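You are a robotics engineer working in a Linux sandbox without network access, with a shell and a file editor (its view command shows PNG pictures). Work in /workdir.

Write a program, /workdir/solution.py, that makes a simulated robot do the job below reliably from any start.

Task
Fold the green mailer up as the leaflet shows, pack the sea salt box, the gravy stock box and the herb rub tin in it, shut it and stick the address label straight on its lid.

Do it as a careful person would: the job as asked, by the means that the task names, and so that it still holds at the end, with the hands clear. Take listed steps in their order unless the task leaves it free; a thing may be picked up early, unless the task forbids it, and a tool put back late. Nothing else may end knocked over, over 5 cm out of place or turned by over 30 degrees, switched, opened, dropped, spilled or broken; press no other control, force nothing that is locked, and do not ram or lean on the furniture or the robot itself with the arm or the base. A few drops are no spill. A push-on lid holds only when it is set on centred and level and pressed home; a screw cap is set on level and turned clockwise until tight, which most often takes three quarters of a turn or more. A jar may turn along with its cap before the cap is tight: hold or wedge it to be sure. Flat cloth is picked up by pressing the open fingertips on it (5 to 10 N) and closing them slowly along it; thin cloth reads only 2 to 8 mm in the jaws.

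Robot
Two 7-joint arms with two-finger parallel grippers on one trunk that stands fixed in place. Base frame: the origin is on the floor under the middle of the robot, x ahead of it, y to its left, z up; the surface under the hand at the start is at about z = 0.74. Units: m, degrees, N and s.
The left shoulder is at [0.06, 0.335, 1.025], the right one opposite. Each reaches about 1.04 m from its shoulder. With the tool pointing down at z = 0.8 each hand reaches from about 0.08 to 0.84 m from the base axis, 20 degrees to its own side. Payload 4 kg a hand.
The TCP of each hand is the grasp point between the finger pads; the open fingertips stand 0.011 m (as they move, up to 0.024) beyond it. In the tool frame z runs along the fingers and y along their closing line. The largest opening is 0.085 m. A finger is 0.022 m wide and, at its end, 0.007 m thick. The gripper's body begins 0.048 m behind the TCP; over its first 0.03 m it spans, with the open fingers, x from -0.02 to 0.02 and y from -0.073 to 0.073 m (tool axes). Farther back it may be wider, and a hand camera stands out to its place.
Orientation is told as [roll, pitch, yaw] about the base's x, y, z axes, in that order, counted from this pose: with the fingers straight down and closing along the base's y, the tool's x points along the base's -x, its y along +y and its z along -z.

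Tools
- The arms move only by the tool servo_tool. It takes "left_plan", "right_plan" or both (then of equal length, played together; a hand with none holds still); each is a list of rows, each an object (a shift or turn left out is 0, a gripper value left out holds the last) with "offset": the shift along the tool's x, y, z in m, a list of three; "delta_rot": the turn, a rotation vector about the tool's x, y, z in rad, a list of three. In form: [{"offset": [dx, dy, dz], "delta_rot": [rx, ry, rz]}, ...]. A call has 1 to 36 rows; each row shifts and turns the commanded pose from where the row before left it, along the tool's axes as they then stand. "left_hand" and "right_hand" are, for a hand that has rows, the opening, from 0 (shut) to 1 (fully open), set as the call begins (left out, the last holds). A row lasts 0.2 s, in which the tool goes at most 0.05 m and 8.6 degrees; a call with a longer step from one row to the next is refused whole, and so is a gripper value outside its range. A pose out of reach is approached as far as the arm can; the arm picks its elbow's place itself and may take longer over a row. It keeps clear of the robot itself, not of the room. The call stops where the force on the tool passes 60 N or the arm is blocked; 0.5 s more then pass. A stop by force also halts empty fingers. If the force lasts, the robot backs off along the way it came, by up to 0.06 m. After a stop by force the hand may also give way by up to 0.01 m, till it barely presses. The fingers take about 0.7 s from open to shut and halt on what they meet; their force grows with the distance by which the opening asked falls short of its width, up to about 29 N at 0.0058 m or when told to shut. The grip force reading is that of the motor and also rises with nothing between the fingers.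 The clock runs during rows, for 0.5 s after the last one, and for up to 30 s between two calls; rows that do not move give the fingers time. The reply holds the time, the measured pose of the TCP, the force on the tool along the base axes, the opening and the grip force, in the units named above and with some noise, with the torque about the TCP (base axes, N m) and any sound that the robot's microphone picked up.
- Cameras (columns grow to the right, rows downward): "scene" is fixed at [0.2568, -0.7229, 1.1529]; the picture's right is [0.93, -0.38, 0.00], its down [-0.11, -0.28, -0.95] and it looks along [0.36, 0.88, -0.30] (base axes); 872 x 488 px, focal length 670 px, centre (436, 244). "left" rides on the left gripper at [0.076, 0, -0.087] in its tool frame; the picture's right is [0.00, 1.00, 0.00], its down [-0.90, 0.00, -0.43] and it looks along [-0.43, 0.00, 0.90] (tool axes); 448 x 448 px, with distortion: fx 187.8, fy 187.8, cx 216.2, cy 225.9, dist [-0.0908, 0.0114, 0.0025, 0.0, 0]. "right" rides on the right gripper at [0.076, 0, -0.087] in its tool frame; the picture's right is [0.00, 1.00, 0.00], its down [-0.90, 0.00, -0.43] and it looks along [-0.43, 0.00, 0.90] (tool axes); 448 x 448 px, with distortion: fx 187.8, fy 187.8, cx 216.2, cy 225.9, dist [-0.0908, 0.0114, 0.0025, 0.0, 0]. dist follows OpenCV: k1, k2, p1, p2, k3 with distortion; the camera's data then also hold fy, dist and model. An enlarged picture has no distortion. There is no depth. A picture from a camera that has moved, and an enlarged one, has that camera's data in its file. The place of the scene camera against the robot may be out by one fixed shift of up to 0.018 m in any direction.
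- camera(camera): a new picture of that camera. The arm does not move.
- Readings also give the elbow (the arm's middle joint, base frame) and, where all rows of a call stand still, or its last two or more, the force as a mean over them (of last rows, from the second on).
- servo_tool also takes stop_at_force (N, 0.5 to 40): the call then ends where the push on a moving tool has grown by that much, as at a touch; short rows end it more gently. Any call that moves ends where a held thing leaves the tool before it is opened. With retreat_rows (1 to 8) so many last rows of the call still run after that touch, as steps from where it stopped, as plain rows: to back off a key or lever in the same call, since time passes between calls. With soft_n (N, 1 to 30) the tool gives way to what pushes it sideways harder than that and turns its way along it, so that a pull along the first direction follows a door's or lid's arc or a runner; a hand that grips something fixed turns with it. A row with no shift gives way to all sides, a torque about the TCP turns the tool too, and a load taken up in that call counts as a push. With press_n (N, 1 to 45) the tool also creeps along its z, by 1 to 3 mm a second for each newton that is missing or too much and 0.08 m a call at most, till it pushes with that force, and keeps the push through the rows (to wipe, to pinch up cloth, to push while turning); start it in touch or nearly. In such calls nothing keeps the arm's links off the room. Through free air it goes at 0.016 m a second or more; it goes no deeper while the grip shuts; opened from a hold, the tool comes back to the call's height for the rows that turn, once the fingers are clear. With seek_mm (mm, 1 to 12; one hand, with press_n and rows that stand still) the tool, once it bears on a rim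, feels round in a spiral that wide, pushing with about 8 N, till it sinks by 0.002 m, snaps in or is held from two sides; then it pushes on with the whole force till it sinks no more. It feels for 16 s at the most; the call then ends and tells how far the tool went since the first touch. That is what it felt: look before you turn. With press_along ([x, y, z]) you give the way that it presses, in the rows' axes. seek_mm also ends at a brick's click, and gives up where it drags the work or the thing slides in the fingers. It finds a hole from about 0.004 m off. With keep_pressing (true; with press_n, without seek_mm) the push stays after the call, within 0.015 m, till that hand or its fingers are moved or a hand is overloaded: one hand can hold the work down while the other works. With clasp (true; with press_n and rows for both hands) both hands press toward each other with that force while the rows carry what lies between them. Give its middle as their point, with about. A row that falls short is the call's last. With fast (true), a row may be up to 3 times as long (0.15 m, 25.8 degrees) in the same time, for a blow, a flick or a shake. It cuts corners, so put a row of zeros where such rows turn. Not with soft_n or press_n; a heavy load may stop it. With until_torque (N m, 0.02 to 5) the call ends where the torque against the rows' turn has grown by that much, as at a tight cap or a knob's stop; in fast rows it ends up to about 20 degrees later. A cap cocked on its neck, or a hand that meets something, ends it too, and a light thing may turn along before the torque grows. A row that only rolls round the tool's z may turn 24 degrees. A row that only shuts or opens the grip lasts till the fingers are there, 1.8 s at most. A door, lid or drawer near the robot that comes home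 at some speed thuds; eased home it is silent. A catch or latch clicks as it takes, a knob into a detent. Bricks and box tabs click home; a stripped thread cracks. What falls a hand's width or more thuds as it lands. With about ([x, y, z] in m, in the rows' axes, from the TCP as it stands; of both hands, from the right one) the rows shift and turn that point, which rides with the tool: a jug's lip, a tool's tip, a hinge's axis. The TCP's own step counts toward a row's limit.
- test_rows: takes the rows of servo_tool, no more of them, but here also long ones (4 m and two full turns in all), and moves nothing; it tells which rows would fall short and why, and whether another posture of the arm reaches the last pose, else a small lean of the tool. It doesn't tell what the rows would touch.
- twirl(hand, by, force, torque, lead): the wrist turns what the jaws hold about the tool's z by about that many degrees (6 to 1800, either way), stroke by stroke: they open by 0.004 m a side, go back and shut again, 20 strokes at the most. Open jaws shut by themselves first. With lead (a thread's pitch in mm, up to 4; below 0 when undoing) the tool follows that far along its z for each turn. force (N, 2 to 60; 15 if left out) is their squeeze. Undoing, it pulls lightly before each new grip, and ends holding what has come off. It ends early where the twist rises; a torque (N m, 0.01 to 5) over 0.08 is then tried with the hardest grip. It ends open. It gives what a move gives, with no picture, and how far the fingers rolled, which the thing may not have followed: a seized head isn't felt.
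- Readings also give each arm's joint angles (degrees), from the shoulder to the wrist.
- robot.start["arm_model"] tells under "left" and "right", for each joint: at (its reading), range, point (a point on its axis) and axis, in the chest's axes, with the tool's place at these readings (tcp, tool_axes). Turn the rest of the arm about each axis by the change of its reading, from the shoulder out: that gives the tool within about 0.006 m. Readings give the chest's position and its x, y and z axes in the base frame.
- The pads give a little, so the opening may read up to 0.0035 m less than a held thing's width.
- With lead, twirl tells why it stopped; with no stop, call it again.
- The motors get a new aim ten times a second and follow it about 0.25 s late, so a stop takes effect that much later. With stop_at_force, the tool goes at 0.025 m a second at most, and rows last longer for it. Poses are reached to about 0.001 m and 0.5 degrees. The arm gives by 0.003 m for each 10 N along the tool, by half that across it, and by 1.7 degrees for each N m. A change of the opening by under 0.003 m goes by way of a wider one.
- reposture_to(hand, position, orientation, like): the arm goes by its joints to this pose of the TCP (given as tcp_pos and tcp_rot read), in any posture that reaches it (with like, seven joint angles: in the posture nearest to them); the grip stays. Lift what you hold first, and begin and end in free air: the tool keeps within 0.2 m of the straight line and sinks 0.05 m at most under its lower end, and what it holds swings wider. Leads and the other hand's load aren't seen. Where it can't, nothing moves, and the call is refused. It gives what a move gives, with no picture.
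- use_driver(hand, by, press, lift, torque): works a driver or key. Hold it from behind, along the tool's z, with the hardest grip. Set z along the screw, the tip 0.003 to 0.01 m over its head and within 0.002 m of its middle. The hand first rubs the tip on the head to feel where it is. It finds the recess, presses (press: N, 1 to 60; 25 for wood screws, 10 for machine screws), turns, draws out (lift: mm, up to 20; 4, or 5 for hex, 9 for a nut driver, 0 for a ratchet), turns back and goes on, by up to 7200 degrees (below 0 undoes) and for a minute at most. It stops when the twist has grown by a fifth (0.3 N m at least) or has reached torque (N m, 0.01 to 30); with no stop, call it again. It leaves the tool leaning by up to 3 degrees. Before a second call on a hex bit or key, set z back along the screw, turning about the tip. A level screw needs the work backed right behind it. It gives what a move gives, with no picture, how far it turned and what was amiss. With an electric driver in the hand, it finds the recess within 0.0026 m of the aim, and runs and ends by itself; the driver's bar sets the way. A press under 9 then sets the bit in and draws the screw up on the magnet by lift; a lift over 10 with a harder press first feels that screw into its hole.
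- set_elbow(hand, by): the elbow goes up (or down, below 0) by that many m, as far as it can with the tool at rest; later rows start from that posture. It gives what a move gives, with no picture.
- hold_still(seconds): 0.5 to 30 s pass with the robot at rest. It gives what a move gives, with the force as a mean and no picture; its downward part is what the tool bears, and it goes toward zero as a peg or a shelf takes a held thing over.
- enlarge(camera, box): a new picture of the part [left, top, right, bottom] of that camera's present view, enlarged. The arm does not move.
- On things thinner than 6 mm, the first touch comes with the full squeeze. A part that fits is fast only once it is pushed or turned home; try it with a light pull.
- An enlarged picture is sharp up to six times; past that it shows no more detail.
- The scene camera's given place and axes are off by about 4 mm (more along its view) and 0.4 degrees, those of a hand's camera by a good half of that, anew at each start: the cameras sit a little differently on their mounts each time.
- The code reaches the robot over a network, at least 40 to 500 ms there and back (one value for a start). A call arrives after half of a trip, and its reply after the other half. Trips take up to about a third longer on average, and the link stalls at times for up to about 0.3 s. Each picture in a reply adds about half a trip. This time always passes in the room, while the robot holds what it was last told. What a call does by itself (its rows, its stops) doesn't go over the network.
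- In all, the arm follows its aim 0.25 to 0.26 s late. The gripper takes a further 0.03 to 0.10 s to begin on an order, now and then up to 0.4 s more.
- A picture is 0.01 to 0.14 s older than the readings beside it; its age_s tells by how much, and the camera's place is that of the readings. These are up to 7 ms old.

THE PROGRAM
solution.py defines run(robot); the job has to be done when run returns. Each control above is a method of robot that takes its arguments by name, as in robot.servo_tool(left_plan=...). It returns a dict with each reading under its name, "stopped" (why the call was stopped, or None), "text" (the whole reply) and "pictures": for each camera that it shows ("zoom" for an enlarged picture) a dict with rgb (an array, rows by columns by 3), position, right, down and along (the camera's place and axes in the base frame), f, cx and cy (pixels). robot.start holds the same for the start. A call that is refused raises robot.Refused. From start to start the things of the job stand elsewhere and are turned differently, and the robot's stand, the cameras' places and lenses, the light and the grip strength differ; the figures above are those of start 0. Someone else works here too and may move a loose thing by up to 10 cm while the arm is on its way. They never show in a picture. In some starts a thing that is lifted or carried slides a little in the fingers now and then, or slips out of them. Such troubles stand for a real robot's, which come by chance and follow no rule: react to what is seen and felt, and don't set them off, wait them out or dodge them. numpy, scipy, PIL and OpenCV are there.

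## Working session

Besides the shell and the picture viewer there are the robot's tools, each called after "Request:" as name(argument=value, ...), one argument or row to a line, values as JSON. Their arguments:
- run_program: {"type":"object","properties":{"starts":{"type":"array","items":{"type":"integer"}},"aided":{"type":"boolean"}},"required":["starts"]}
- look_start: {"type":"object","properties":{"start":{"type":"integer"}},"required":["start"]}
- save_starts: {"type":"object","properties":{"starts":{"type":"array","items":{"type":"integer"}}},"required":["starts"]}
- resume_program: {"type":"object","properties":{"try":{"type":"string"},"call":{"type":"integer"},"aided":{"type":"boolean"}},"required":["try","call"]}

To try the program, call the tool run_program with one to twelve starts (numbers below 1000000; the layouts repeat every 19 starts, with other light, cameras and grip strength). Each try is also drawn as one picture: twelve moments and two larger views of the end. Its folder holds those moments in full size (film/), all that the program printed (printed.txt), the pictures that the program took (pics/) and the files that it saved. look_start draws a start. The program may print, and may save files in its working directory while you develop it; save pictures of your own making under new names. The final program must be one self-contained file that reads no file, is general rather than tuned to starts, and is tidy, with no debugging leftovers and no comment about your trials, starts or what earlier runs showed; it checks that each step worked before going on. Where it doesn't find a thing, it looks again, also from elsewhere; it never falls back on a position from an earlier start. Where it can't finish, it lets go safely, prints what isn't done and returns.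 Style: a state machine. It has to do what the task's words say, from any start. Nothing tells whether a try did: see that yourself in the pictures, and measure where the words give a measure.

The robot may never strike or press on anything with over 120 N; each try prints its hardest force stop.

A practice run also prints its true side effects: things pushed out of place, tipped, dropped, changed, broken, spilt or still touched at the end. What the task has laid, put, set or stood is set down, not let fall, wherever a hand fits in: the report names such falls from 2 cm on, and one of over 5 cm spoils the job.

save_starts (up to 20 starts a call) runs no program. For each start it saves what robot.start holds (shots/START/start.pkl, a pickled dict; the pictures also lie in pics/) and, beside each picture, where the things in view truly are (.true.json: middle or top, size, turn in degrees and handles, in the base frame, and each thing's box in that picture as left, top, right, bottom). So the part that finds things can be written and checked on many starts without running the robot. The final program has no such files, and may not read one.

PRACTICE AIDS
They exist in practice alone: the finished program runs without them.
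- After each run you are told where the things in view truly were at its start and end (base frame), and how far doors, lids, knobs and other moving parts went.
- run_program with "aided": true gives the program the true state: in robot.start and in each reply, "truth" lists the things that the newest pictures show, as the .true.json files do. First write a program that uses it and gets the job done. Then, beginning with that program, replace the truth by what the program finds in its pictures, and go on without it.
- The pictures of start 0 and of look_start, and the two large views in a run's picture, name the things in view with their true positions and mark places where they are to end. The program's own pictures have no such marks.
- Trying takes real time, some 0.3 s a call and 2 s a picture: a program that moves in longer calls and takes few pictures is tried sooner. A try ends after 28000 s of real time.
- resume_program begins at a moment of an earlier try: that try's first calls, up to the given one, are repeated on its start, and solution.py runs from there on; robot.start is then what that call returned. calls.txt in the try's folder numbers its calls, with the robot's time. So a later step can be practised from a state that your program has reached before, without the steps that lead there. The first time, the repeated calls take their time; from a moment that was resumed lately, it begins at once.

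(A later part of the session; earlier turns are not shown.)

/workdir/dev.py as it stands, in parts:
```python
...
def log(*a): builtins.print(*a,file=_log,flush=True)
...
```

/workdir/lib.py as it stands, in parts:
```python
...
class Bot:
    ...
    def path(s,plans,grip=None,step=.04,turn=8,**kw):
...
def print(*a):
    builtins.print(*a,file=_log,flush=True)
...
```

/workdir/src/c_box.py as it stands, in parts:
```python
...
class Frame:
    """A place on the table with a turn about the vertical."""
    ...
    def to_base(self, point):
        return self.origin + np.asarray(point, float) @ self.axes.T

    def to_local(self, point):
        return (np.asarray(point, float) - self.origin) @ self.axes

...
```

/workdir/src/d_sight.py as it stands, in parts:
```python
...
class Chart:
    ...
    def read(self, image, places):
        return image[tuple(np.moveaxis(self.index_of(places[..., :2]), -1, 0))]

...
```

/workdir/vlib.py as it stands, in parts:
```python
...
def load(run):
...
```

```bash
cd /workdir && cat src/h_fold.py
```

```text
# ---------------------------------------------------------------------------- folding

class Crease:
    """A crease of the floor: where a point of the panel beyond it is when that is folded up."""

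    def __init__(self, u, v):
        self.middle = vec(u, v, HINGE_W)
        self.outward = vec(np.sign(u), np.sign(v), 0)

    def swing(self, point, angle):
        """Where a point of the flat card goes."""
        axis = np.cross(self.outward, vec(0, 0, 1))
        return self.middle + turn(axis, angle) @ (vec(*point) - self.middle)

    def angle_of(self, point):
        """The fold at which the panel's outer face passes through a point."""
        out, up = (point - self.middle) @ self.outward, point[2] - HINGE_W
        return np.degrees(np.arctan2(up, out) + np.arcsin(HINGE_W / np.hypot(out, up)))


BACK, FRONT = Crease(0, HALF_WIDTH), Crease(0, -HALF_WIDTH)
LOCKED = {"wall": 90, "top": 81, "inner": 98, "front ear": 90, "back ear": 90}
WING_EDGE = vec(0.089, 0.240, 0), vec(0.153, 0.219, 0)


class Folder(Mover):
    """Folds the flat blank into a tray with its lid standing up."""

    def pin(self, u, v, lean, force=22, opening=0.04):
        """Hold the flat card down with the left hand's fingertips."""
        arms, hand = self.arms, "left"
        aim = self.box.aim((u, v, CARD + 0.006), TO_LEFT, (-lean, 0))
        distance = np.linalg.norm(arms.tip(hand) - aim.point)
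        if distance < 0.022 and arms.force(hand)[2] > force / 2:
            return
        up = pose_of(aim)[1][2]
        lowest = vec(-PAD_HALF_WIDTH * np.sign(up[0].round(3)), -(opening / 2 + PAD_THICKNESS) * np.sign(up[1].round(3)), 0)
        self.travel({hand: aim._replace(tip=fingertips(opening) + lowest)}, 0.02 if distance < 0.05 else 0.1, {hand: opening})
        arms.shift(hand, vec(0, 0, -0.012), step=0.005)
        for _ in range(3):
            missing = force - arms.force(hand)[2]
            if missing < 3:
                break
            arms.shift(hand, vec(0, 0, -missing / 3000), step=0.005)
        if self.locate() > 0.01 or missing > force / 3:
            raise Trouble("the card is not held down where it should be")

    def catch_edge(self, hand, crease, first, second, tilt, height):
        """Raise a flat edge a little by friction, then dip both fingers in behind it.

        `first` and `second` are the fingers' places on the edge. Returns the hand's aim as a
        function of the fold, the squeeze on the edge, the lean and the lag of the second finger.
        """
        span = np.linalg.norm(second - first)
        along = (second - first) / span
        normal = np.cross(vec(0, 0, 1), along)
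        order = np.sign(normal @ crease.outward)
        normal *= order
        opening = span - PAD_THICKNESS
        dip = span * sin(tilt)

        def at(angle, squeeze, lean, lag, depth=dip, finger=0):
            tip = fingertips(opening, -PAD_HALF_WIDTH, order * (finger - 0.5) * span) - vec(0, 0, depth)
            point = crease.swing((first, second)[finger] - normal * squeeze, angle) - vec(0, 0, 0.0005)
            return self.box.aim(point, heading(normal) + order * np.degrees(lag / span), along[:2] * lean, tip)

        def push():
            return self.arms.force(hand) @ self.box.axes @ normal

        arms = self.arms
        low = np.degrees((dip + 0.007) / ((second - crease.middle) @ crease.outward))
        self.travel({hand: at(0, -0.008, -1, 0.004, -0.005)}, height, {hand: opening})
        for force in (5.5, 7, 8):
            squeeze = 0.004
            arms.go(hand, at(0, -0.007, -1, 0.004, 0.0017), at(0, squeeze, -1, 0.004, 0.0017),
                    *[at(0, squeeze, -1, 0.004, 0.0003)] * 4, step=0.004)
            for _ in range(4):
                self.note(f"pushed {squeeze:.4f}")
                if push() > force - 1 or squeeze > 0.013:
                    break
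                squeeze += min(0.004, (force - push()) / 1400)
                arms.go(hand, *[at(0, squeeze, -1, 0.004, 0.0003)] * 4)
            firm = squeeze + 0.0015
            arms.go(hand, at(low, firm, -1, 0.004, 0), at(low, firm, tilt, 0.004, 0),
                    at(low + 1, firm, tilt, -0.004, finger=1), at(low + 1, firm, 0, -0.005, finger=1),
                    *[at(low + 2, squeeze, 0, 0)] * 4, step=0.008)
            self.note("handed")
            if push() > 1.5:
                return at, squeeze
            arms.go(hand, at(low + 2, -0.01, 0, 0), at(0, -0.01, -1, 0.004, -0.005), step=0.015, grip=opening)
        raise Trouble("the card's edge could not be caught")

    def lift_back(self):
        """Crease the back wall: catch the far edge of the right wing and swing it upright."""
        arms = self.arms
        near, far = WING_EDGE
        at, squeeze = self.catch_edge("right", BACK, near + 0.15 * (far - near), near + 0.6 * (far - near), 25, 0.06)

        def rising(a, squeeze):
            return at(a, squeeze, np.interp(a, [15, 45], [0, 25]), np.interp(a, [10, 20], [0, 0.003]))

        arms.go("right", *[rising(a, np.interp(a, [25, 60], [squeeze, 0.002])) for a in sweep(12, 96, 4)], step=0.015)
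        self.note("raised")
        arms.go("right", *[rising(a, -0.001) for a in sweep(96, 32, 8)], step=0.025, grip=arms.opening("right") + 0.003)

    def before_front(self, a, radius, depth, lean):
        point = FRONT.swing((0.055, -HALF_WIDTH - radius, 0), a)
        return self.box.aim(point, TO_FRONT, (15, -lean), fingertips(0, -PAD_HALF_WIDTH) - vec(0, 0, depth))

    def behind_back(self, a, u, radius, lean):
        point = BACK.swing((u, HALF_WIDTH + radius, 0), a)
        return self.box.aim(point, TO_BACK, (lean, 0), fingertips(0, -PAD_HALF_WIDTH))

    def go_round(self, hand, v, camera, grip=0.0):
        """Take a hand round its own side of the mailer, to the front or to the back."""
        box, side = self.box, SIDE[hand]
        now = self.arms.aim(hand, fingertips())
        u0, v0, w0 = box.to_local(now.point)
        out = now._replace(point=box.to_base((max(0.23, side * u0) * side, v0, max(w0, 0.11))))
        self.arms.go(hand, now._replace(point=box.to_base((u0, v0, max(w0, 0.05)))), out,
                     box.aim((side * 0.23, v, 0.11), camera), grip=grip)

    def lift_front(self):
        """Crease the front wall, whose edge stands out over the table's."""
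        arms, at = self.arms, self.before_front
        self.go_round("right", -0.12, TO_FRONT)
        self.travel({"right": at(0, WALL + 0.008, 0.012, 20)}, 0.05)
        arms.go("right", at(0, WALL - 0.004, 0.012, 20), step=0.004)
        arms.go("right", *[at(a, WALL - np.interp(a, [15, 40], [0.004, 0.001]), 0.012, 20) for a in sweep(5, 75, 5)], step=0.008)
        self.note("raised")
        arms.go("right", *[at(a, WALL + 0.002, 0.012, 20) for a in sweep(75, 22, 10)], step=0.015)

    def set_front(self):
        at = self.before_front
        if np.linalg.norm(self.arms.tip("right") - at(22, WALL, 0.012, 20).point) > 0.05:
            self.go_round("right", -0.15, TO_FRONT)
            self.travel({"right": at(22, WALL + 0.01, 0.012, 20)}, 0.05)
        self.arms.go("right", *[at(a, WALL, 0.012, np.interp(a, [40, 100], [20, 5])) for a in sweep(22, 90, 6)], step=0.015)
        self.overfold("right", FRONT, lambda a: at(a, 0.064, 0, 5), 92, 155)
        self.arms.shift("right", self.box.axes @ vec(0, -0.07, 0.02), step=0.02)

    def set_back(self):
        arms, box = self.arms, self.box
        self.go_round("right", 0.2, TO_BACK)
        tip = fingertips(0, -PAD_HALF_WIDTH) - vec(0, 0, 0.018)

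        def on_wing(a, clear=0.0):
            return box.aim(BACK.swing((0.106, 0.234 + clear, 0), a), TO_BACK - 18, (27, -6), tip)

        arms.go("right", on_wing(22, 0.03), on_wing(25, 0.004), *[on_wing(a, -0.001) for a in sweep(30, 92, 5)], step=0.02)
        at = self.behind_back
        arms.go("right", at(97, 0.09, 0.155, 20), at(106, 0.05, 0.15, 10), at(112, 0.02, 0.11, 0), at(116, 0.02, 0.065, 0), step=0.02)
        self.overfold("right", BACK, lambda a: at(a, 0.02, 0.065, 0), 116, 161)
        arms.shift("right", box.axes @ vec(0.02, 0.14, 0.01), step=0.02)

    def overfold(self, hand, crease, behind, start, goal):
        """Press a wall far past upright, so that it springs back to about upright, and let it up."""
        arms = self.arms
        goal += 4 * self.failures
        asked, more = start, goal - start
        for _ in range(6):
            arms.go(hand, *[behind(a) for a in sweep(asked, asked + more, 4)[1:]], *[behind(asked + more)] * 4, step=0.01)
            asked += more
            reached = crease.angle_of(self.box.to_local(arms.tip(hand, behind(asked).tip)))
            self.note(f"asked {asked:.0f} reached {reached:.0f}", [hand])
            more = min(goal + 1 - reached, 6)
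            if more < 2 or np.linalg.norm(arms.force(hand)) > 33:
                break
        arms.go(hand, *[behind(a) for a in sweep(asked, 108, 8)], step=0.015)

    def fold_ear(self, hand, end):
        """Push an ear in, low down, till it nearly lies on its wall; `end` is 1 at the back, -1 in front."""
        box, side = self.box, SIDE[hand]
        radius = 0.046 if end > 0 else 0.042

        def at(a, radius=radius, w=0.016):
            normal = vec(sin(a), cos(a))
            gap = HINGE_W + np.abs(normal) @ (0.0045, PAD_HALF_WIDTH)
            u, v = vec(EAR_HINGE, HALF_WIDTH + 0.002) + radius * vec(cos(a), -sin(a)) + gap * normal
            return box.aim((side * u, end * v, w), TO_FRONT, (side * 48, end * np.interp(a, [-30, 0, 90, 170], [10, 0, 0, -16])))

        self.arms.go(hand, *[at(-30)._replace(point=box.to_base((side * u, end * 0.125, w))) for u, w in ((0.185, 0.08), (0.12, 0.016))])
        self.arms.go(hand, *[at(a) for a in sweep(-30, 170, 12)], step=0.012)
        self.note("pushed", [hand])
        self.arms.go(hand, *[at(a) for a in sweep(170, 80, 15)], step=0.015)
        self.arms.shift(hand, box.axes @ vec(side * 0.08, 0, 0.05))

    def lift_side(self, hand):
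        """Crease a side wall: catch its free edge and swing it up against the ears."""
        arms, side = self.arms, SIDE[hand]
        crease, end = Crease(side * HALF_LENGTH, 0), HALF_LENGTH + WALL + WALL_TOP + INNER_WALL
        at, squeeze = self.catch_edge(hand, crease, vec(side * end, 0, 0), vec(side * (end + TAB), -0.031, 0), 25, 0.06)
        arms.go(hand, *[at(a, np.interp(a, [20, 55, 100], [squeeze, 0.003, 0.006]), 0, 0) for a in sweep(12, 100, 4)], step=0.015)
        self.note("raised", [hand])

        def on_top(a, radius, lean):
            """The fingers on the inner wall, which is bent over the top crease by that angle."""
            u, w = vec(HALF_LENGTH, WALL + HINGE_W) + radius * vec(-sin(a), cos(a)) + HINGE_W * vec(cos(a), sin(a))
            return self.box.aim((side * u, -0.015, w), OUTWARD[hand], (side * lean, 0), fingertips(arms.opening(hand), -PAD_HALF_WIDTH))

        arms.go(hand, on_top(8, 0.06, 15), *[on_top(a, np.interp(a, [20, 50], [0.05, 0.042]), 30) for a in sweep(20, 115, 12)], step=0.012)
        self.note("creased", [hand])
        arms.go(hand, on_top(80, 0.05, 30), on_top(45, 0.06, 30), on_top(0, 0.065, 30), on_top(-45, 0.09, 20), on_top(-65, 0.13, 10),
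                grip=arms.opening(hand) + 0.003, step=0.025)
        self.note("released", [hand])

    def straighten_back(self, hand, goal):
        """Nudge the back wall upright by the lid's wing, so that its ears lie level."""
        arms, box, side = self.arms, self.box, SIDE[hand]

        def at(a, u=0.115):
            return box.aim(BACK.swing((side * u, HALF_WIDTH + 0.15, 0), a), OUTWARD[hand], (side * 20, 25), fingertips(0, y=side * PAD_THICKNESS))

        arms.go(hand, box.aim((side * 0.23, 0, 0.12), OUTWARD[hand], (side * 20, 0)), at(60, 0.23), at(60), grip=0)
        arms.go(hand, *[at(a) for a in sweep(60, goal, 5)], step=0.015)
        self.note("back", [hand])
        arms.go(hand, at(70), at(65, 0.23), box.aim((side * 0.26, 0, 0.1), OUTWARD[hand]))

    def roll_side(self, hand):
        """Roll the inner wall over the ears with one finger while the other keeps the outer wall up."""
        arms, box, side = self.arms, self.box, SIDE[hand]

        def outer(w, opening, lean=0, gap=0.001):
            tip = fingertips(opening, y=-side * opening / 2)
            return box.aim((side * (HALF_LENGTH + HINGE_W + gap), -0.004, w), TO_FRONT, (side * lean, 0), tip)

        arms.go(hand, outer(0.1, 0.055, 20, 0.15), outer(0.066, 0.055, 40, 0.1), grip=0.055)
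        arms.go(hand, outer(0.062, 0.055, 40, 0.05), outer(0.06, 0.055, 40), step=0.012)
        self.note("up", [hand])
        for w, opening, lean in ((0.056, 0.055, 22), (0.05, 0.045, 10), (0.044, 0.035, 0), (0.028, 0.026, 0)):
            arms.go(hand, *[outer(w, opening, lean)] * 2, grip=opening, step=0.006)
            self.note(f"{w}", [hand])
        arms.go(hand, *[outer(0.027, 0.015, gap=0)] * 6, grip=0.0)
        self.note("squeezed", [hand])
        if not 0.007 < arms.opening(hand) < 0.032:
            raise Trouble("the inner wall did not roll in")
        for lean in (0, -9, 10, -10, 12, -12):
            arms.go(hand, *[outer(0.028, arms.opening(hand), lean, 0)] * 3)
            self.note(f"rock{lean}", [hand])
            if arms.clicks >= 2:
                break
        arms.stay(hand, 3, grip=0.03)
        arms.go(hand, outer(0.035, 0.03, gap=0.008), outer(0.1, 0.03, gap=0.008))
        self.note("done", [hand])

    def withdraw(self, hand):
        """Take a hand up and out to its own side of the mailer."""
        now = self.arms.aim(hand, fingertips())
        u, v, w = self.box.to_local(now.point)
        rest = self.box.aim((SIDE[hand] * 0.24, -0.02, 0.11), TO_FRONT)
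        if np.linalg.norm(now.point - rest.point) > 0.02:
            if self.arms.opening(hand) < 0.01 and abs(u) < HALF_LENGTH:
                self.arms.stay(hand, 2, grip=0.03)
            w = max(w, 0.11)
            self.arms.go(hand, now._replace(point=self.box.to_base((u, v, w))),
                         now._replace(point=self.box.to_base((SIDE[hand] * max(0.24, abs(u)), v, w))),
                         rest, grip=self.arms.opening(hand) + 0.003)
        if self.arms.twisted(hand):
            self.change_posture(hand, UPRIGHT)
            self.arms.go(hand, rest)

    def hold_front(self, hand):
        """Pinch the front wall, bring it upright and bear down on it."""
        arms = self.arms

        def at(v, w):
            return self.box.aim((SIDE[hand] * 0.05, v, w), OUTWARD[hand], (SIDE[hand] * 10, 0))

        if np.linalg.norm(arms.tip(hand) - at(-HALF_WIDTH, 0.045).point) < 0.015 and arms.opening(hand) < 0.008:
            return
        for other in HANDS:
            self.withdraw(other)
        arms.go(hand, self.box.aim((SIDE[hand] * 0.22, -0.07, 0.11), OUTWARD[hand]), at(-0.071, 0.1), grip=0.05)
        if self.locate() > 0.012:
            raise Trouble("the mailer has moved")
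        arms.settle(hand)
        arms.go(hand, at(-0.07, 0.05), at(-HALF_WIDTH, 0.047), step=0.015)
        arms.stay(hand, 3, grip=0.0)
        arms.shift(hand, vec(0, 0, -0.007), step=0.004)
        self.note("holding")
        if not 0.001 < arms.opening(hand) < 0.008:
            raise Trouble("the front wall is not in the hand")
        self.fix({"front": 90})
        self.locate()

    def crease_back(self):
        if self.folds["back"] > 25:
            return
        self.pin(-0.05, -0.028, 20)
        self.expect({"back": (45, 8), "lid": (3, 4), "right wing": (3, 4), "tuck": (0, 2)})
        self.lift_back()
        self.locate()
        self.require("back", 25)

    def crease_front(self):
        if self.folds["front"] > 18:
            return
        self.pin(-0.05, 0.005, 20)
        self.expect({"front": (35, 8)})
        self.lift_front()
        self.locate()
        self.require("front", 18)

    def stand_wall(self, wall):
        self.pin(-0.218, 0, 25, 26, 0.075)
        self.expect({wall: (90, 6), f"left {wall} ear": (-30, 8), f"right {wall} ear": (-30, 8)})
        self.set_front() if wall == "front" else self.set_back()
        self.go_round("right", 0.12, TO_FRONT)
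        self.locate()
        self.require(wall, 86 if wall == "back" and not self.failures else 72, 108)

    def fold_ears(self, hand):
        if hand == "right":
            self.pin(-0.218, 0, 25, 26, 0.075)
        else:
            self.hold_front("right")
        ears = {f"{hand} back ear": 1, f"{hand} front ear": -1}
        self.go_round(hand, 0.12, TO_FRONT)
        for ear, end in ears.items():
            if self.folds[ear] < 65:
                wall = "back" if end > 0 else "front"
                self.expect({ear: (85, 4)} | ({wall: (78, 8)} if self.fold_spreads[wall] else {}))
                self.fold_ear(hand, end)
        self.locate()
        for ear in ears:
            self.require(ear, 65)

    def upright_back(self, hand):
        for goal in (94, 98):
            if self.folds["back"] < 86:
                self.expect({"back": (89, 4)})
                self.straighten_back(hand, goal)
                self.locate()

    def raise_side(self, hand):
        if self.folds[f"{hand} wall"] > 25:
            return
        self.hold_front(OTHER[hand])
        self.upright_back(hand)
        self.expect({f"{hand} wall": (50, 10), f"{hand} top": (45, 10), f"{hand} inner": (15, 10)})
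        self.arms.clicks = 0
        self.lift_side(hand)
        self.locate()
        self.require(f"{hand} wall", 25)

    def lock_side(self, hand):
        self.hold_front(OTHER[hand])
        self.upright_back(hand)
        self.withdraw(hand)
        self.expect({f"{hand} wall": (55, 10), f"{hand} top": (45, 10), f"{hand} inner": (65, 15)})
        self.roll_side(hand)
        if self.arms.clicks < 2:
            raise Trouble(f"the tabs of the {hand} side did not click home")
        self.fix({f"{hand} {part}": angle for part, angle in LOCKED.items()})
        self.withdraw(hand)
        self.locate()
```

```bash
cd /workdir && for d in runs/067_* runs/068_*; do echo "$d $(grep -m9 'plan z' $d/log.txt | tail -1 | sed 's/.*at//') : $(sed -n '/== crease the back/,/== crease the front/p' $d/log.txt | grep -E 'pushed|handed' | sed -E 's/.*(pushed|handed).* r\[[0-9]+,([0-9]+),([-0-9]+)\] F\[([-0-9,]+)\].*/\1 \2,\3 F\4;/; s/pushed/p/; s/handed/H/' | tr '\n' ' ' | cut -c1-260)"; done; sed -n '50,64p' runs/068_start39/joints.txt; python3 -c "
import pickle
d=pickle.load(open('shots/1/start.pkl','rb'))
print([j['range'] for j in d['arm_model']['right']['joints']] if 'joints' in d['arm_model']['right'] else d['arm_model']['right'])"
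```

```text
runs/067_start19  [449,60] -90.3 goal [449,60] 1 : p 244,0 F1,7,-1; H 239,14 F3,5,0; 
runs/067_start20  [500,50] -90.3 goal [501,50] 1 : p 244,2 F1,4,3; p 243,2 F0,5,2; H 237,12 F0,0,0; p 244,2 F0,3,2; p 243,2 F0,6,1; H 235,13 F0,-1,1; p 243,2 F1,3,2; p 242,1 F2,7,1; p 242,2 F2,9,1; H 237,12 F2,7,0; 
runs/067_start22  [435,92] -90.4 goal [435,90] 1 : p 245,0 F0,6,0; H 240,12 F1,5,-1; 
runs/067_start25  [449,50] -90.0 goal [449,50] 1 : p 245,0 F2,7,-1; H 239,14 F2,5,0; 
runs/067_start26  [537,71] 154.2 goal [432,60] 32 : 
runs/067_start27  [448,135] -90.9 goal [450,135] 1 : p 245,2 F0,6,0; H 238,15 F0,0,0; p 245,1 F0,5,0; p 245,1 F1,7,0; H 237,14 F1,0,0; p 244,1 F0,6,0; p 244,1 F1,7,0; p 244,1 F1,7,1; H 236,14 F0,1,0; p 245,1 F2,5,2; H 240,12 F2,4,-1; 
runs/067_start29  [384,40] -90.5 goal [384,40] 1 : p 244,0 F0,5,2; H 239,13 F1,4,0; 
runs/067_start31  [436,103] -90.1 goal [435,105] 1 : p 244,0 F0,3,3; p 244,0 F0,4,1; p 244,0 F0,5,1; H 238,12 F2,5,-1; 
runs/067_start33  [432,105] -89.8 goal [433,105] 1 : p 245,0 F1,7,0; H 240,14 F2,4,0; 
runs/067_start34  [453,50] -89.2 goal [451,50] 1 : p 245,1 F1,7,1; H 240,13 F1,5,0; 
runs/067_start35  [435,49] -90.2 goal [436,50] 1 : p 244,0 F1,6,0; H 239,13 F1,4,0; 
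runs/067_start36  [430,36] -90.0 goal [432,35] 1 : p 245,1 F3,7,0; H 240,14 F3,6,0; 
runs/068_start21  [382,50] -90.0 goal [382,50] 1 : p 245,0 F1,5,1; H 240,13 F1,4,1; 
runs/068_start23  [438,55] -90.3 goal [437,55] 1 : p 244,0 F1,7,2; H 239,12 F2,4,-1; 
runs/068_start24  [526,154] 175.9 goal [432,125] 22 : 
runs/068_start28  [432,28] -90.0 goal [432,30] 1 : p 246,0 F2,5,4; H 240,11 F4,5,0; 
runs/068_start30  [431,49] -89.9 goal [432,50] 1 : p 244,0 F1,2,2; p 244,0 F1,6,2; H 239,11 F2,5,0; 
runs/068_start32  [383,154] -90.0 goal [383,155] 1 : p 245,0 F0,5,1; H 240,13 F2,4,0; 
runs/068_start37  [383,51] -90.1 goal [384,50] 1 : p 244,1 F0,6,0; H 239,14 F1,4,0; 
runs/068_start39  [498,52] -91.2 goal [497,50] 1 : p 245,2 F1,5,3; H 237,12 F0,0,1; p 244,2 F1,8,2; H 237,12 F0,0,-1; p 244,1 F1,5,2; p 244,1 F2,8,1; H 235,12 F1,-1,0; p 245,1 F1,4,2; p 245,1 F2,7,3; H 237,13 F0,-1,1; p 245,1 F2,8,2; H 237,13 F-1,1,0; p 244,2 F2,5,2; p 241,3 F0,2,4; p 237,3 F2,3,5; p 233,3 F2,
runs/068_start45  [431,60] -89.9 goal [432,60] 1 : p 245,0 F1,6,2; H 241,12 F4,4,-1; 
runs/068_start46  [453,136] -90.3 goal [450,135] 1 : p 245,2 F2,4,4; p 245,2 F1,6,3; H 236,12 F0,0,0; p 246,1 F0,6,2; p 246,1 F1,6,2; H 241,13 F3,5,1; 
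runs/068_start58  [501,48] -90.7 goal [503,50] 1 : p 245,1 F1,2,3; p 244,1 F1,4,3; p 244,1 F0,5,2; H 236,13 F0,0,1; p 244,1 F0,3,2; p 243,2 F1,6,0; H 238,13 F1,-1,0; p 244,2 F1,3,1; p 243,1 F2,5,0; p 242,2 F2,9,1; H 235,13 F0,0,0; p 243,1 F1,6,2; H 239,12 F2,4,1; 
runs/068_start64  [431,61] -90.6 goal [432,60] 1 : p 245,1 F0,6,1; H 240,13 F2,4,-1; 
78 servo [26,43,14,110,-56,36,-57] 1.33 [1,26,-18,101,10,55,126] 1.40 crease the back wall
79 servo [26,43,15,110,-55,36,-57] 1.33 [1,26,-18,101,10,55,126] 1.40 crease the back wall
83 servo [26,43,15,110,-56,36,-57] 1.34 [1,26,-18,101,10,55,126] 1.41 crease the back wall
84 servo [26,43,15,110,-56,36,-57] 1.34 [26,73,20,32,-20,72,-26] 1.15 crease the back wall
85 servo [26,43,15,110,-56,36,-57] 1.34 [26,73,20,31,-19,73,-27] 1.15 crease the back wall
86 servo [26,43,15,110,-56,36,-57] 1.34 [26,72,22,32,-22,75,-33] 1.15 crease the back wall
87 servo [26,43,15,110,-56,36,-57] 1.34 [26,74,21,30,-21,73,-26] 1.14 crease the back wall
88 servo [26,43,15,110,-56,36,-57] 1.34 [26,73,21,32,-20,73,-26] 1.15 crease the back wall
89 servo [26,43,15,110,-56,36,-57] 1.34 [26,72,22,32,-22,75,-34] 1.15 crease the back wall
90 servo [26,43,15,110,-56,36,-57] 1.34 [26,73,21,31,-20,72,-26] 1.15 crease the back wall
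91 servo [26,43,15,110,-56,36,-57] 1.34 [26,73,21,32,-20,73,-27] 1.14 crease the back wall
92 servo [26,43,15,110,-56,36,-57] 1.34 [26,73,21,31,-20,74,-27] 1.14 crease the back wall
93 servo [26,43,15,110,-56,36,-57] 1.34 [27,73,24,31,-24,76,-33] 1.15 crease the back wall
94 servo [26,43,15,110,-56,36,-57] 1.34 [26,73,23,31,-22,73,-26] 1.15 crease the back wall
97 servo [26,43,15,110,-56,36,-57] 1.34 [26,73,23,31,-22,73,-26] 1.15 crease the back wall
{'at': [1.3, 30.59, -35.07, 72.57, 17.18, 81.98, 145.06], 'range': [[-175.0, 175.0], [-126.0, 126.0], [-175.0, 175.0], [2.0, 145.0], [-175.0, 175.0], [-117.0, 117.0], [-175.0, 175.0]], 'point': [[0.06, -0.33, -0.1284], [0.0601, -0.3354, 0.0], [0.1673, -0.3393, 0.1811], [0.2711, -0.3317, 0.3641], [0.437, -0.2084, 0.3368], [0.5229, -0.1483, 0.322], [0.5229, -0.1481, 0.1546]], 'axis': [[0.0, 0.0, 1.0], [-0.0228, 0.9997, 0.0], [-0.5088, -0.0116, -0.8608], [-0.5131, 0.807, 0.2924], [-0.8119, -0.5668, 0.1396], [-0.5724, 0.8199, -0.0001], [0.0, 0.0001, 1.0]], 'slides': [False, False, False, False, False, False, False], 'tcp': [0.5229, -0.1481, 0.0125], 'tool_axes': [[-1.0, 0.0003, 0.0], [0.0003, 1.0, -0.0001], [0.0, -0.0001, -1.0]]}
```

```bash
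cd /workdir && cat src/k_label.py
```

```text
# ---------------------------------------------------------------------------- the label

LABEL_THIRD = 2 * LABEL_HALF / 3
LABEL_PLACE = vec(0.027, 0.003, 0.074)
LAYING_TILT = 22
# Where the label has to hang over its place, and how, for it to land there.
HANGING, HANGING_TURN, HANGING_SLOPES = (0.005, -0.002, 0.028), 2, (26, 10)
APPROACH = (0.05, -0.04, 0.03), (0, -0.025, 0)
LIFT = (-0.005, 0, 0.04), (0, -0.02, 0.1)


def label_hold(label, slant, offset=(0, 0, 0), tilt=0):
    """The aim of a level hand that pinches the label's front right corner, which peels off most easily.

    The hand comes from the front at a slant of 0 and from the right at 90; `tilt` raises its side.
    """
    bend, pinch = vec(1, -1, 0) * LABEL_THIRD / 2, vec(0.026 + 0.004 * cos(slant), -0.037, 0)
    raised = turn(label.axes[:, 1], -tilt)
    axes = raised @ pose_of(label.aim((0, 0, 0), slant, 90 * vec(sin(slant), -cos(slant))))[1]
    tip = label.to_base(bend + offset) + raised @ label.axes @ (pinch - bend)
    return aim_of((tip - axes @ fingertips(), axes), fingertips())


def strain(aim):
    """By about how far the right arm would have to exceed its easy range for an aim."""
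    wrist = wrist_of(aim)
    reach = np.linalg.norm(wrist - SHOULDER["right"])
    twist, bend = wrist_angles("right", aim)
    return max(reach - 0.7, 0.275 - reach, 0.22 - wrist[0], 0.002 * (twist - 145), 0.002 * (bend - 112))


def label_place(box):
    return Frame(*box.to_base(LABEL_PLACE), box.yaw)


class Labeller(Shutter):
    """Peels the label off its feeder and sticks it on the lid."""

    def __init__(self, robot):
        super().__init__(robot)
        self.slant, self.label_held = None, False

    def label_plan(self):
        """A slant at which the right hand reaches both the label and the lid, and where the mailer has to be for it."""
        table, room, plans = self.table, self.table.room(self.feeder()), []
        peeling = {slant: max(strain(label_hold(self.label, slant, offset)) for offset in ((0, 0, 0), *APPROACH, *LIFT))
                   for slant in range(40, 86, 5)}
        slants = [slant for slant in peeling if peeling[slant] <= max(0, min(peeling.values()))]
        moves = product(np.arange(0, 0.2, 0.025), np.arange(-0.06, 0.13, 0.03), (0, 15, 30))
        for box in [self.box] + [Frame(*self.box.origin + (dx, dy, 0), WORK_YAW + turned) for dx, dy, turned in moves]:
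            crowding = max(0.02 - table.chart.read(room, box.to_base(patch(-0.15, 0.15, -0.06, 0.06))).min(),
                           -table.inward(box.to_base(patch(-0.09, 0.09, -0.05, 0.05))).min())
            effort = np.linalg.norm(box.origin - self.box.origin) + 0.002 * abs(box.yaw - self.box.yaw)
            margin, effort = (0, 0) if box is self.box else (0.006, effort + 0.05)
            for slant in slants[-3:]:
                laying = max(strain(label_hold(label_place(box), slant, (0, 0, w), LAYING_TILT)) for w in (0, 0.09))
                plans.append((50 * max(0, laying + margin, crowding + margin) + effort + 0.001 * abs(slant - 80), slant, box))
        return min(plans, key=lambda plan: plan[0])[1:]

    def label_at(self, frame, views, raised=(0, 0), spread=(0.003, 0.003, 0.001, 2, 0, 0)):
        """The label's state close to a frame, or None if it is not there."""
        state, _, share = LABEL.fit(state_of(frame, raised), vec(*spread), views)
        self.note(f"label {share:.2f} {mm(frame.to_local(state[:3]))} {state[3] - frame.yaw:.1f}", [])
        return state if share > GOOD_MATCH else None

    def sight_label(self, views):
        """Find the label on its feeder."""
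        label = self.find_label(views, self.near(self.label))
        if not label:
            label = next(filter(None, (self.find_label(views, self.work_area()) for views in self.overlook())), None)
        self.seen(LABEL, label)
        if not label:
            raise Trouble("the label is not to be seen on its feeder")
        self.label = label

    def ready_box(self):
        """Slide the shut mailer to where the label can be laid on it."""
        for _ in range(4):
            views = next(self.overlook(1))
            self.locate(views)
            self.sight_label(views)
            self.slant, goal = self.label_plan()
            if goal is self.box:
                return
            first, last = state_of(self.box), state_of(goal)
            self.slide([frame_of(first + (last - first) * share) for share in np.linspace(0, 1, 9)], HALF_LENGTH + HINGE_W, 0, 0.05)
        raise Trouble("the mailer could not be brought within reach of the label")

    def peel_label(self):
        arms = self.arms

        def at(offset=(0, 0, 0)):
            return label_hold(self.label, self.slant, offset)

        watching = BASE.aim(self.label.origin + (-0.04, 0.2, 0.12), 90, (0, 30))
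        self.travel({"left": watching, "right": self.label.aim((0, -0.06, 0.08), self.slant)}, 0.2, dict.fromkeys(HANDS, FULL_OPENING))
        self.sight_label(self.look(at=self.label))
        arms.go("right", at((0.06, -0.06, 0.06)), *map(at, APPROACH), grip=0.016)
        state = self.label_at(self.label, self.look(("left", "scene"), self.label))
        if state is None or np.linalg.norm(state[:3] - self.label.origin) > 0.005:
            raise Trouble("the label has moved")
        arms.settle("right")
        arms.go("right", at(), step=0.015)
        arms.stay("right", 4, grip=0.0)
        self.note("pinched")
        if arms.opening("right") > 0.003:
            raise Trouble("the fingers did not close on the label")
        arms.go("right", *[at((0, 0, 0.01))] * 3, step=0.002)
        self.note("lifted")
        if arms.force("right")[2] < -4:
            arms.go("right", at(), step=0.003)
            raise Trouble("the label does not peel off")
        arms.go("right", *map(at, LIFT), step=0.012)
        self.note("peeled")
        state = self.label_at(self.label, self.look(("left", "scene"), self.label))
        if state is not None and np.linalg.norm(state[:3] - self.label.origin) < 0.005:
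            raise Trouble("the label is still on its feeder")
        self.label_held = True

    def return_label(self):
        """Lay the label back on its feeder."""
        self.arms.go("right", *[label_hold(self.label, self.slant, offset) for offset in (*LIFT[::-1], (0, 0, 0.003))], step=0.02)
        self.label_held = False

    def hanging_label(self, wanted):
        """The state of the label as it hangs from the hand over the lid."""
        views = self.look(("left", "scene"))
        spread, fits = vec(0.008, 0.008, 0.004, 6, 4, 4), []
        for u, v, turned in product((0, -0.012, 0.012), (0, -0.012, 0.012), (0, -12, 12)):
            fits.append(LABEL.fit(vec(*wanted.to_base((u, v, 0)), wanted.yaw + turned, *HANGING_SLOPES), spread, views))
            if fits[-1][2] > 0.75:
                break
        state, _, share = max(fits, key=lambda fit: fit[2])
        self.hanging(state, share, wanted)
        if share < GOOD_MATCH:
            raise Trouble("the label is not seen hanging from the hand")
        return state

    def lay_label(self):
        arms = self.arms

        def at(w):
            return label_hold(laid, self.slant, (0, 0, w), LAYING_TILT)

        def pressing(u, v, w, lean=(-40, 10)):
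            return place.aim((u, v, w), TO_BACK, lean)

        laid = place = label_place(self.box)
        arms.go("left", place.aim((-0.12, 0, 0.11 + 0.02 * self.failures), TO_LEFT - 20 * self.failures, (-15, 0)), grip=FULL_OPENING)
        arms.go("right", at(0.09))
        arms.settle("right")
        self.locate()
        laid = place = label_place(self.box)
        wanted = Frame(*place.to_base(HANGING), place.yaw + HANGING_TURN)
        for _ in range(3):
            arms.go("right", at(0.04), at(0.04), step=0.01)
            state = self.hanging_label(wanted)
            off, turned = (wanted.origin - state[:3]) * (1, 1, 0), wrap(wanted.yaw - state[3], 90)
            laid = Frame(*laid.origin + off, laid.yaw + turned)
            if np.linalg.norm(off) < 0.004 and abs(turned) < 3:
                break
        arms.go("right", at(0.035))
        arms.go("right", at(0.003), at(0.003), step=0.008)
        self.note("laid")
        arms.go("left", pressing(-0.06, 0, 0.08), pressing(0, 0.003, 0.015), grip=0.0)
        arms.settle("left")
        arms.go("left", *[pressing(0, 0.003, -0.003)] * 2, step=0.005)
        self.bear_down("left", 10, 2000)
        arms.stay("right", 4, grip=0.008)
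        self.label_held = False
        back = place.axes @ (1, -0.15, 0.22)
        arms.shift("right", 0.036 * back, step=0.004)
        self.note("let go")
        arms.shift("right", 0.05 * back + (0, 0, 0.07))
        arms.shift("left", vec(0, 0, 0.012), step=0.008)

    def press_label(self):
        """Press the label down all over and see that it lies straight on the lid."""
        arms, place = self.arms, label_place(self.box)
        spots = [(0, 0), (0, 1), (-1, 1), (-1, 0), (-1, -1), (0, -1), (1, -1), (1, 0), (1, 1)]
        self.travel({"left": place.aim((0, 0, 0.02), TO_BACK)}, 0.1, {"left": 0.0})
        for u, v in LABEL_THIRD * np.array(spots):
            arms.go("left", *[place.aim((u, v, w), TO_BACK) for w in (0.012, -0.003, -0.003)], step=0.01)
            self.note("pressed", ["left"])
            arms.go("left", place.aim((u, v, 0.012), TO_BACK), step=0.01)
        views = next(self.overlook(1))
        self.locate(views)
        place = label_place(self.box)
        state, _, share = LABEL.fit(state_of(place, (0, 0)), vec(0.006, 0.006, 0.002, 4, 0, 0), views)
        self.final(state, share, place)
        if share < GOOD_MATCH or abs(state[3] - place.yaw) > 8:
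            raise Trouble("the label is not seen lying straight on the lid")
```

```bash
cd /workdir && for d in runs/067_* runs/068_*; do echo "$d $(sed -n '/== bring/,$p' $d/log.txt | grep -E 'saw addr|pinched|lifted|peeled|TROUBLE|label 0' | sed -E "s/ l\[[-0-9,]+\] F\[[-0-9,]+\] o[0-9]+//; s/saw addre #[0-9]+ \('\[([-0-9,]+)\]', ([-0-9]+), 'box'.*'e', '([^']*)', np.float64\(([-0-9.]+)\).*/S\3/; s/#[0-9]+//; s/ +/ /g; s/pinched r\[[-0-9,]+\]/P/; s/lifted r\[[-0-9,]+\]/L/; s/peeled r.*/ok/" | tr '\n' ';' | cut -c1-520)"; done
```

```text
runs/067_start19  S[0,-2]; S[0,-1]; P F[-1,1,0] o0; L F[0,-1,0] o0; ok; label 0.03 [0,0,0] 0.1 ;
runs/067_start20  S[0,0]; S[0,-1]; S[0,0]; P F[-1,1,0] o0; L F[-1,1,2] o0; ok; label 0.00 [2,0,0] 0.3 ;TROUBLE the right hand could not reach its aim;TROUBLE the right hand could not reach its aim;TROUBLE the right hand could not reach its aim;
runs/067_start22  S[1,0]; S[1,1]; label 0.99 [-2,-1,0] 0.1 ; P F[0,0,1] o0; L F[1,-1,0] o0; ok; label 0.02 [0,0,0] -0.0 ;
runs/067_start25  S[1,-1]; S[0,-1]; S[0,-1]; label 0.87 [-1,1,0] 0.0 ; P F[-1,0,1] o0; L F[1,0,0] o0; ok; label 0.01 [0,0,0] -0.0 ;
runs/067_start26 
runs/067_start27  S[1,-1]; S[0,-1]; S[1,0]; label 0.99 [-2,2,1] 0.8 ; P F[0,1,0] o0; L F[0,0,-1] o0; ok; label 0.01 [1,-5,1] -1.3 ;
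runs/067_start29  S[0,-1]; S[0,-1]; S[0,-1]; label 0.99 [0,1,0] 0.3 ; P F[0,0,2] o0; L F[0,-1,0] o0; ok; label 0.02 [0,-6,0] -1.6 ;
runs/067_start31  S[0,0]; S[0,0]; label 0.94 [-3,1,0] 0.1 ; P F[0,1,0] o0; L F[0,0,0] o0; ok; label 0.06 [8,0,3] 0.8 ;
runs/067_start33  S[0,0]; S[-1,0]; label 0.99 [-1,2,0] 0.6 ; P F[-1,0,0] o0; L F[0,0,-1] o0; ok; label 0.23 [0,-3,0] -5.6 ;
runs/067_start34  S[1,0]; S[1,1]; P F[1,1,0] o0; L F[0,-1,1] o0; ok; label 0.01 [0,3,0] -0.0 ;
runs/067_start35  S[0,-3]; S[0,-2]; label 0.94 [-3,0,1] 0.2 ; P F[0,0,0] o0; L F[0,0,0] o0; ok; label 0.00 [0,0,0] 0.0 ;
runs/067_start36  S[0,-1]; S[0,-1]; S[0,0]; label 0.94 [0,1,0] 0.2 ; P F[-1,0,0] o0; L F[1,0,1] o0; ok; label 0.00 [0,0,0] 0.0 ;
runs/068_start21  S[1,-1]; S[1,-1]; S[0,0]; label 0.96 [0,0,0] 0.1 ; P F[0,-1,0] o0; L F[0,0,1] o0; ok; label 0.11 [1,12,0] -4.4 ;
runs/068_start23  S[1,0]; S[1,0]; label 0.98 [-2,0,0] -0.1 ; P F[0,0,0] o0; L F[1,0,-1] o0; ok; label 0.00 [0,0,0] 0.0 ;
runs/068_start24 
runs/068_start28  S[1,-1]; S[0,0]; label 0.98 [-1,0,0] -0.0 ; P F[0,1,2] o0; L F[1,3,-12] o4;TROUBLE the label does not peel off; S[0,-1]; S[0,-1]; label 0.98 [-1,0,0] 0.1 ; P F[0,-1,1] o0; L F[-1,1,0] o0; ok; label 0.04 [-9,0,2] -1.2 ;
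runs/068_start30  S[1,-1]; S[1,0]; label 0.97 [-1,-1,0] 0.2 ; P F[1,0,0] o0; L F[1,0,1] o0; ok; label 0.01 [1,1,0] 0.4 ;
runs/068_start32  S[1,-1]; S[1,0]; S[1,0]; P F[1,0,3] o0; L F[1,0,-1] o0; ok; label 0.06 [0,3,0] 0.4 ;
runs/068_start37  S[1,-1]; S[1,-1]; label 0.97 [-1,0,0] 0.1 ; P F[-1,0,0] o0; L F[-1,-1,0] o0; ok; label 0.02 [1,6,1] -1.0 ;
runs/068_start39 
runs/068_start45  S[1,0]; S[1,0]; S[0,1]; label 0.98 [-3,0,1] 0.1 ; P F[1,0,3] o0; L F[0,1,0] o0; ok; label 0.03 [1,-8,1] -0.7 ;
runs/068_start46  S[0,1]; S[0,2]; S[1,1]; P F[1,1,0] o0; L F[0,2,2] o0; ok; label 0.00 [0,0,0] 0.0 ;
runs/068_start58  S[0,0]; S[0,0]; S[0,1]; label 0.99 [-1,0,0] 0.1 ; P F[0,1,0] o0; L F[-3,-2,-9] o4;TROUBLE the label does not peel off; S[0,0]; S[0,0]; label 0.95 [-1,0,0] 0.2 ; P F[0,0,0] o0; L F[-1,-3,-9] o4;TROUBLE the label does not peel off; S[-1,0]; S[-1,1]; label 0.95 [-1,0,0] 0.2 ; P F[-1,0,0] o1; L F[1,0,0] o1; ok; label 0.11 [6,-8,4] -0.7 ;
runs/068_start64  S[1,0]; S[1,0]; S[0,0]; label 0.98 [-1,0,0] 0.4 ; P F[1,0,0] o0; L F[-1,0,0] o0; ok; label 0.03 [1,-9,1] -0.3 ;
```

```bash
cd /workdir && cat vlib.py | head -30; cat > /tmp/pinch.py <<'E'
import sys,glob,re,json,pickle,types,numpy as np,os
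os.chdir('/tmp');sys.path.insert(0,'/workdir')
src=''.join(open(f).read() for f in sorted(glob.glob('/workdir/src/*.py')))
m=types.ModuleType('devpick');exec(src,m.__dict__);sys.modules['devpick']=m
for d in sorted(glob.glob('/workdir/runs/06[4-9]_*')+glob.glob('/workdir/runs/07*')):
    try: L=open(d+'/log.txt').read().splitlines()
    except: continue
    T=[json.loads(l) for l in open(d+'/truth.jsonl')]
    st=None
    for i,l in enumerate(L):
        g=re.match(r'== peel the label #(\d+)',l)
        if g:
            try: st=pickle.load(open(f'{d}/state_{g[1]}.pkl','rb'))
            except Exception as e: st=None
        g=re.search(r'pinched #(\d+).* r\[([-0-9,]+)\] F(\S+) o(\d+)',l)
        if g and st:
            n=int(g[1]);p=st['box'].to_base(np.array(eval(g[2]))/1e3)
            t=[x for k,_,tt in T if k<=n for x in tt if x['name']=='address label'][-1]
            f=m.Frame(*t['centre'],t['yaw'])
            print(d[-11:],'slant',st['slant'],'yaw',t['yaw'],(f.to_local(p)*1e3).round(1),g[3],'|',re.search(r' r\[.*',L[i+1])[0].split(']',1)[1] if 'lifted' in L[i+1] else L[i+1])
E
python3 /tmp/pinch.py
```

```text
import sys,glob,json,pickle,time
exec(''.join(open(f).read() for f in sorted(glob.glob('/workdir/src/*.py'))))
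np.set_printoptions(precision=4,suppress=True,linewidth=200)
def overlay(view,shape,state,scale=2,reach=2.5):
    im=np.clip(view.rgb*210,0,255).astype(np.uint8)[:,:,::-1];im=cv2.resize(im,None,fx=scale,fy=scale,interpolation=cv2.INTER_CUBIC)
    f=lambda p:np.round(((np.clip(p,-3000,3000)+.5)*scale-.5)*16).astype(np.int32)
    for o in view.project(shape.outlines(state)): cv2.polylines(im,[f(o)],True,(255,0,255),1,cv2.LINE_AA,4)
    idx,miss,_,n=shape.edges_in(view,state,reach)
    for p,m in zip(view.project(shape.points(state)[idx]),miss): cv2.circle(im,tuple(map(int,f(p))),28,(0,255,255) if abs(m)<.6 else (0,0,255) if m>0 else (255,0,0),-1,cv2.LINE_AA,4)
    return im
import os
def load(run):
    run='/workdir/runs/'+run;tr={}
    for l in open(run+'/truth.jsonl'):
        n,tag,t=json.loads(l);tr[n]=(tag,{x['name'].replace('green mailer ',''):x for x in t})
    out=[];calls=[int(l.split()[0]) for l in open(run+'/calls.txt') if l.split()[-1] in('camera','enlarge')]
    fs=sorted(glob.glob(run+'/pics/*.png'),key=lambda f:int(os.path.basename(f).split('_')[0]))
    calls=([0]*3+calls)[-len(fs):]
    for f,n in zip(fs,calls):
        c=os.path.basename(f)[:-4].split('_')[1]
        if not os.path.exists(f[:-4]+'.json'): continue
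        p=json.load(open(f[:-4]+'.json'));p['rgb']=cv2.imread(f)[:,:,::-1];out.append((n,c,p,*tr.get(n,('',{}))))
    return out
def show(v): return np.clip(v.rgb*210,0,255).astype(np.uint8)[:,:,::-1]
def grid(ims,cols,f='/workdir/m0.png'):
    h=max(i.shape[0] for i in ims);w=max(i.shape[1] for i in ims);ims=[np.pad(i,((0,h-i.shape[0]),(0,w-i.shape[1]),(0,0))) for i in ims]
    ims+=[ims[0]*0]*(-len(ims)%cols);cv2.imwrite(f,np.vstack([np.hstack(ims[k:k+cols]) for k in range(0,len(ims),cols)]))
import types
_m=sys.modules['devpick']=types.ModuleType('devpick')
for _c in (Frame,Table,Chart): setattr(_m,_c.__name__,_c)
/064_start1 slant 45 yaw -56.0 [ 28.  -35.5   0.9] [0,0,0] |    peeled #421 l[259,-10,208] F[0,0,0] o85 r[522,2,176] F[0,0,0] o0
064_start13 slant 80 yaw -67.0 [ 27.9 -37.9   0. ] [0,-1,3] | TROUBLE the label does not peel off
064_start13 slant 80 yaw -67.0 [ 29.3 -37.5   0. ] [-1,0,0] |    peeled #412 l[161,153,208] F[0,-1,-1] o85 r[415,134,177] F[0,-1,1] o0
/064_start5 slant 80 yaw -63.0 [ 26.7 -37.9   0.8] [0,1,1] |    peeled #454 l[197,7,209] F[0,0,0] o85 r[454,1,176] F[0,0,1] o0
/065_start0 slant 80 yaw -96.0 [ 27.8 -37.3   0.8] [0,0,3] |  F[0,1,0] o0
065_start11 slant 80 yaw -121.0 [ 26.1 -36.5   0. ] [2,-2,2] |  F[0,1,0] o0
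065_start17 slant 65 yaw -80.0 [ 28.  -36.8   0.8] [1,0,-1] |  F[0,2,1] o0
065_start18 slant 85 yaw -98.0 [ 25.7 -35.5   0.9] [-2,1,1] |  F[-1,0,0] o0
/065_start2 slant 85 yaw -84.0 [ 26.7 -35.5   0.8] [-1,0,0] |  F[1,1,0] o0
/065_start4 slant 80 yaw -104.0 [ 24.7 -37.6   0.1] [0,-1,-1] |  F[0,0,-1] o1
/065_start8 slant 40 yaw -54.0 [ 29.  -35.1   0.9] [0,1,1] |  F[1,0,0] o0
/065_start9 slant 80 yaw -102.0 [ 26.5 -35.6   1. ] [-1,0,1] |  F[0,0,0] o1
067_start19 slant 80 yaw -96.0 [ 28.4 -38.1   1. ] [-1,1,0] |  F[0,-1,0] o0
067_start20 slant 40 yaw -56.0 [ 30.1 -36.2   0.7] [-1,1,0] |  F[-1,1,2] o0
067_start22 slant 80 yaw -96.0 [ 27.3 -35.6   0.9] [0,0,1] |  F[1,-1,0] o0
067_start25 slant 70 yaw -88.0 [ 27.9 -36.4   0. ] [-1,0,1] |  F[1,0,0] o0
067_start27 slant 40 yaw -54.0 [ 30.4 -36.3   0.9] [0,1,0] |  F[0,0,-1] o0
067_start29 slant 55 yaw -67.0 [ 27.8 -37.   -0. ] [0,0,2] |  F[0,-1,0] o0
067_start31 slant 80 yaw -95.0 [ 27.3 -38.9   1. ] [0,1,0] |  F[0,0,0] o0
067_start33 slant 80 yaw -85.0 [ 27.2 -37.8   1. ] [-1,0,0] |  F[0,0,-1] o0
067_start34 slant 80 yaw -107.0 [ 26.6 -36.3   0.7] [1,1,0] |  F[0,-1,1] o0
067_start35 slant 85 yaw -123.0 [ 27.7 -36.8   1.1] [0,0,0] |  F[0,0,0] o0
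067_start36 slant 55 yaw -80.0 [ 29.  -36.7   1. ] [-1,0,0] |  F[1,0,1] o0
068_start21 slant 80 yaw -84.0 [ 27.8 -37.4   0.9] [0,-1,0] |  F[0,0,1] o0
068_start23 slant 80 yaw -104.0 [ 26.9 -37.    1. ] [0,0,0] |  F[1,0,-1] o0
068_start28 slant 80 yaw -102.0 [ 26.8 -35.5  -0.1] [0,1,2] |  F[1,3,-12] o4
068_start28 slant 80 yaw -102.0 [ 26.6 -35.9  -0.1] [0,-1,1] |  F[-1,1,0] o0
068_start30 slant 80 yaw -121.0 [ 25.4 -36.4   0.1] [1,0,0] |  F[1,0,1] o0
068_start32 slant 70 yaw -67.0 [ 28.  -36.3   0. ] [1,0,3] |  F[1,0,-1] o0
068_start37 slant 85 yaw -98.0 [ 26.9 -36.1   1. ] [-1,0,0] |  F[-1,-1,0] o0
068_start45 slant 65 yaw -71.0 [ 28.1 -35.4   0.9] [1,0,3] |  F[0,1,0] o0
068_start46 slant 40 yaw -54.0 [ 28.4 -34.8   0.9] [1,1,0] |  F[0,2,2] o0
068_start58 slant 40 yaw -56.0 [ 28.1 -37.2   1. ] [0,1,0] |  F[-3,-2,-9] o4
068_start58 slant 40 yaw -56.0 [ 29.8 -37.1   0. ] [0,0,0] |  F[-1,-3,-9] o4
068_start58 slant 40 yaw -56.0 [ 28.4 -36.9   0. ] [-1,0,0] |  F[1,0,0] o1
068_start64 slant 65 yaw -71.0 [ 27.7 -36.6   1.8] [1,0,0] |  F[-1,0,0] o0
```

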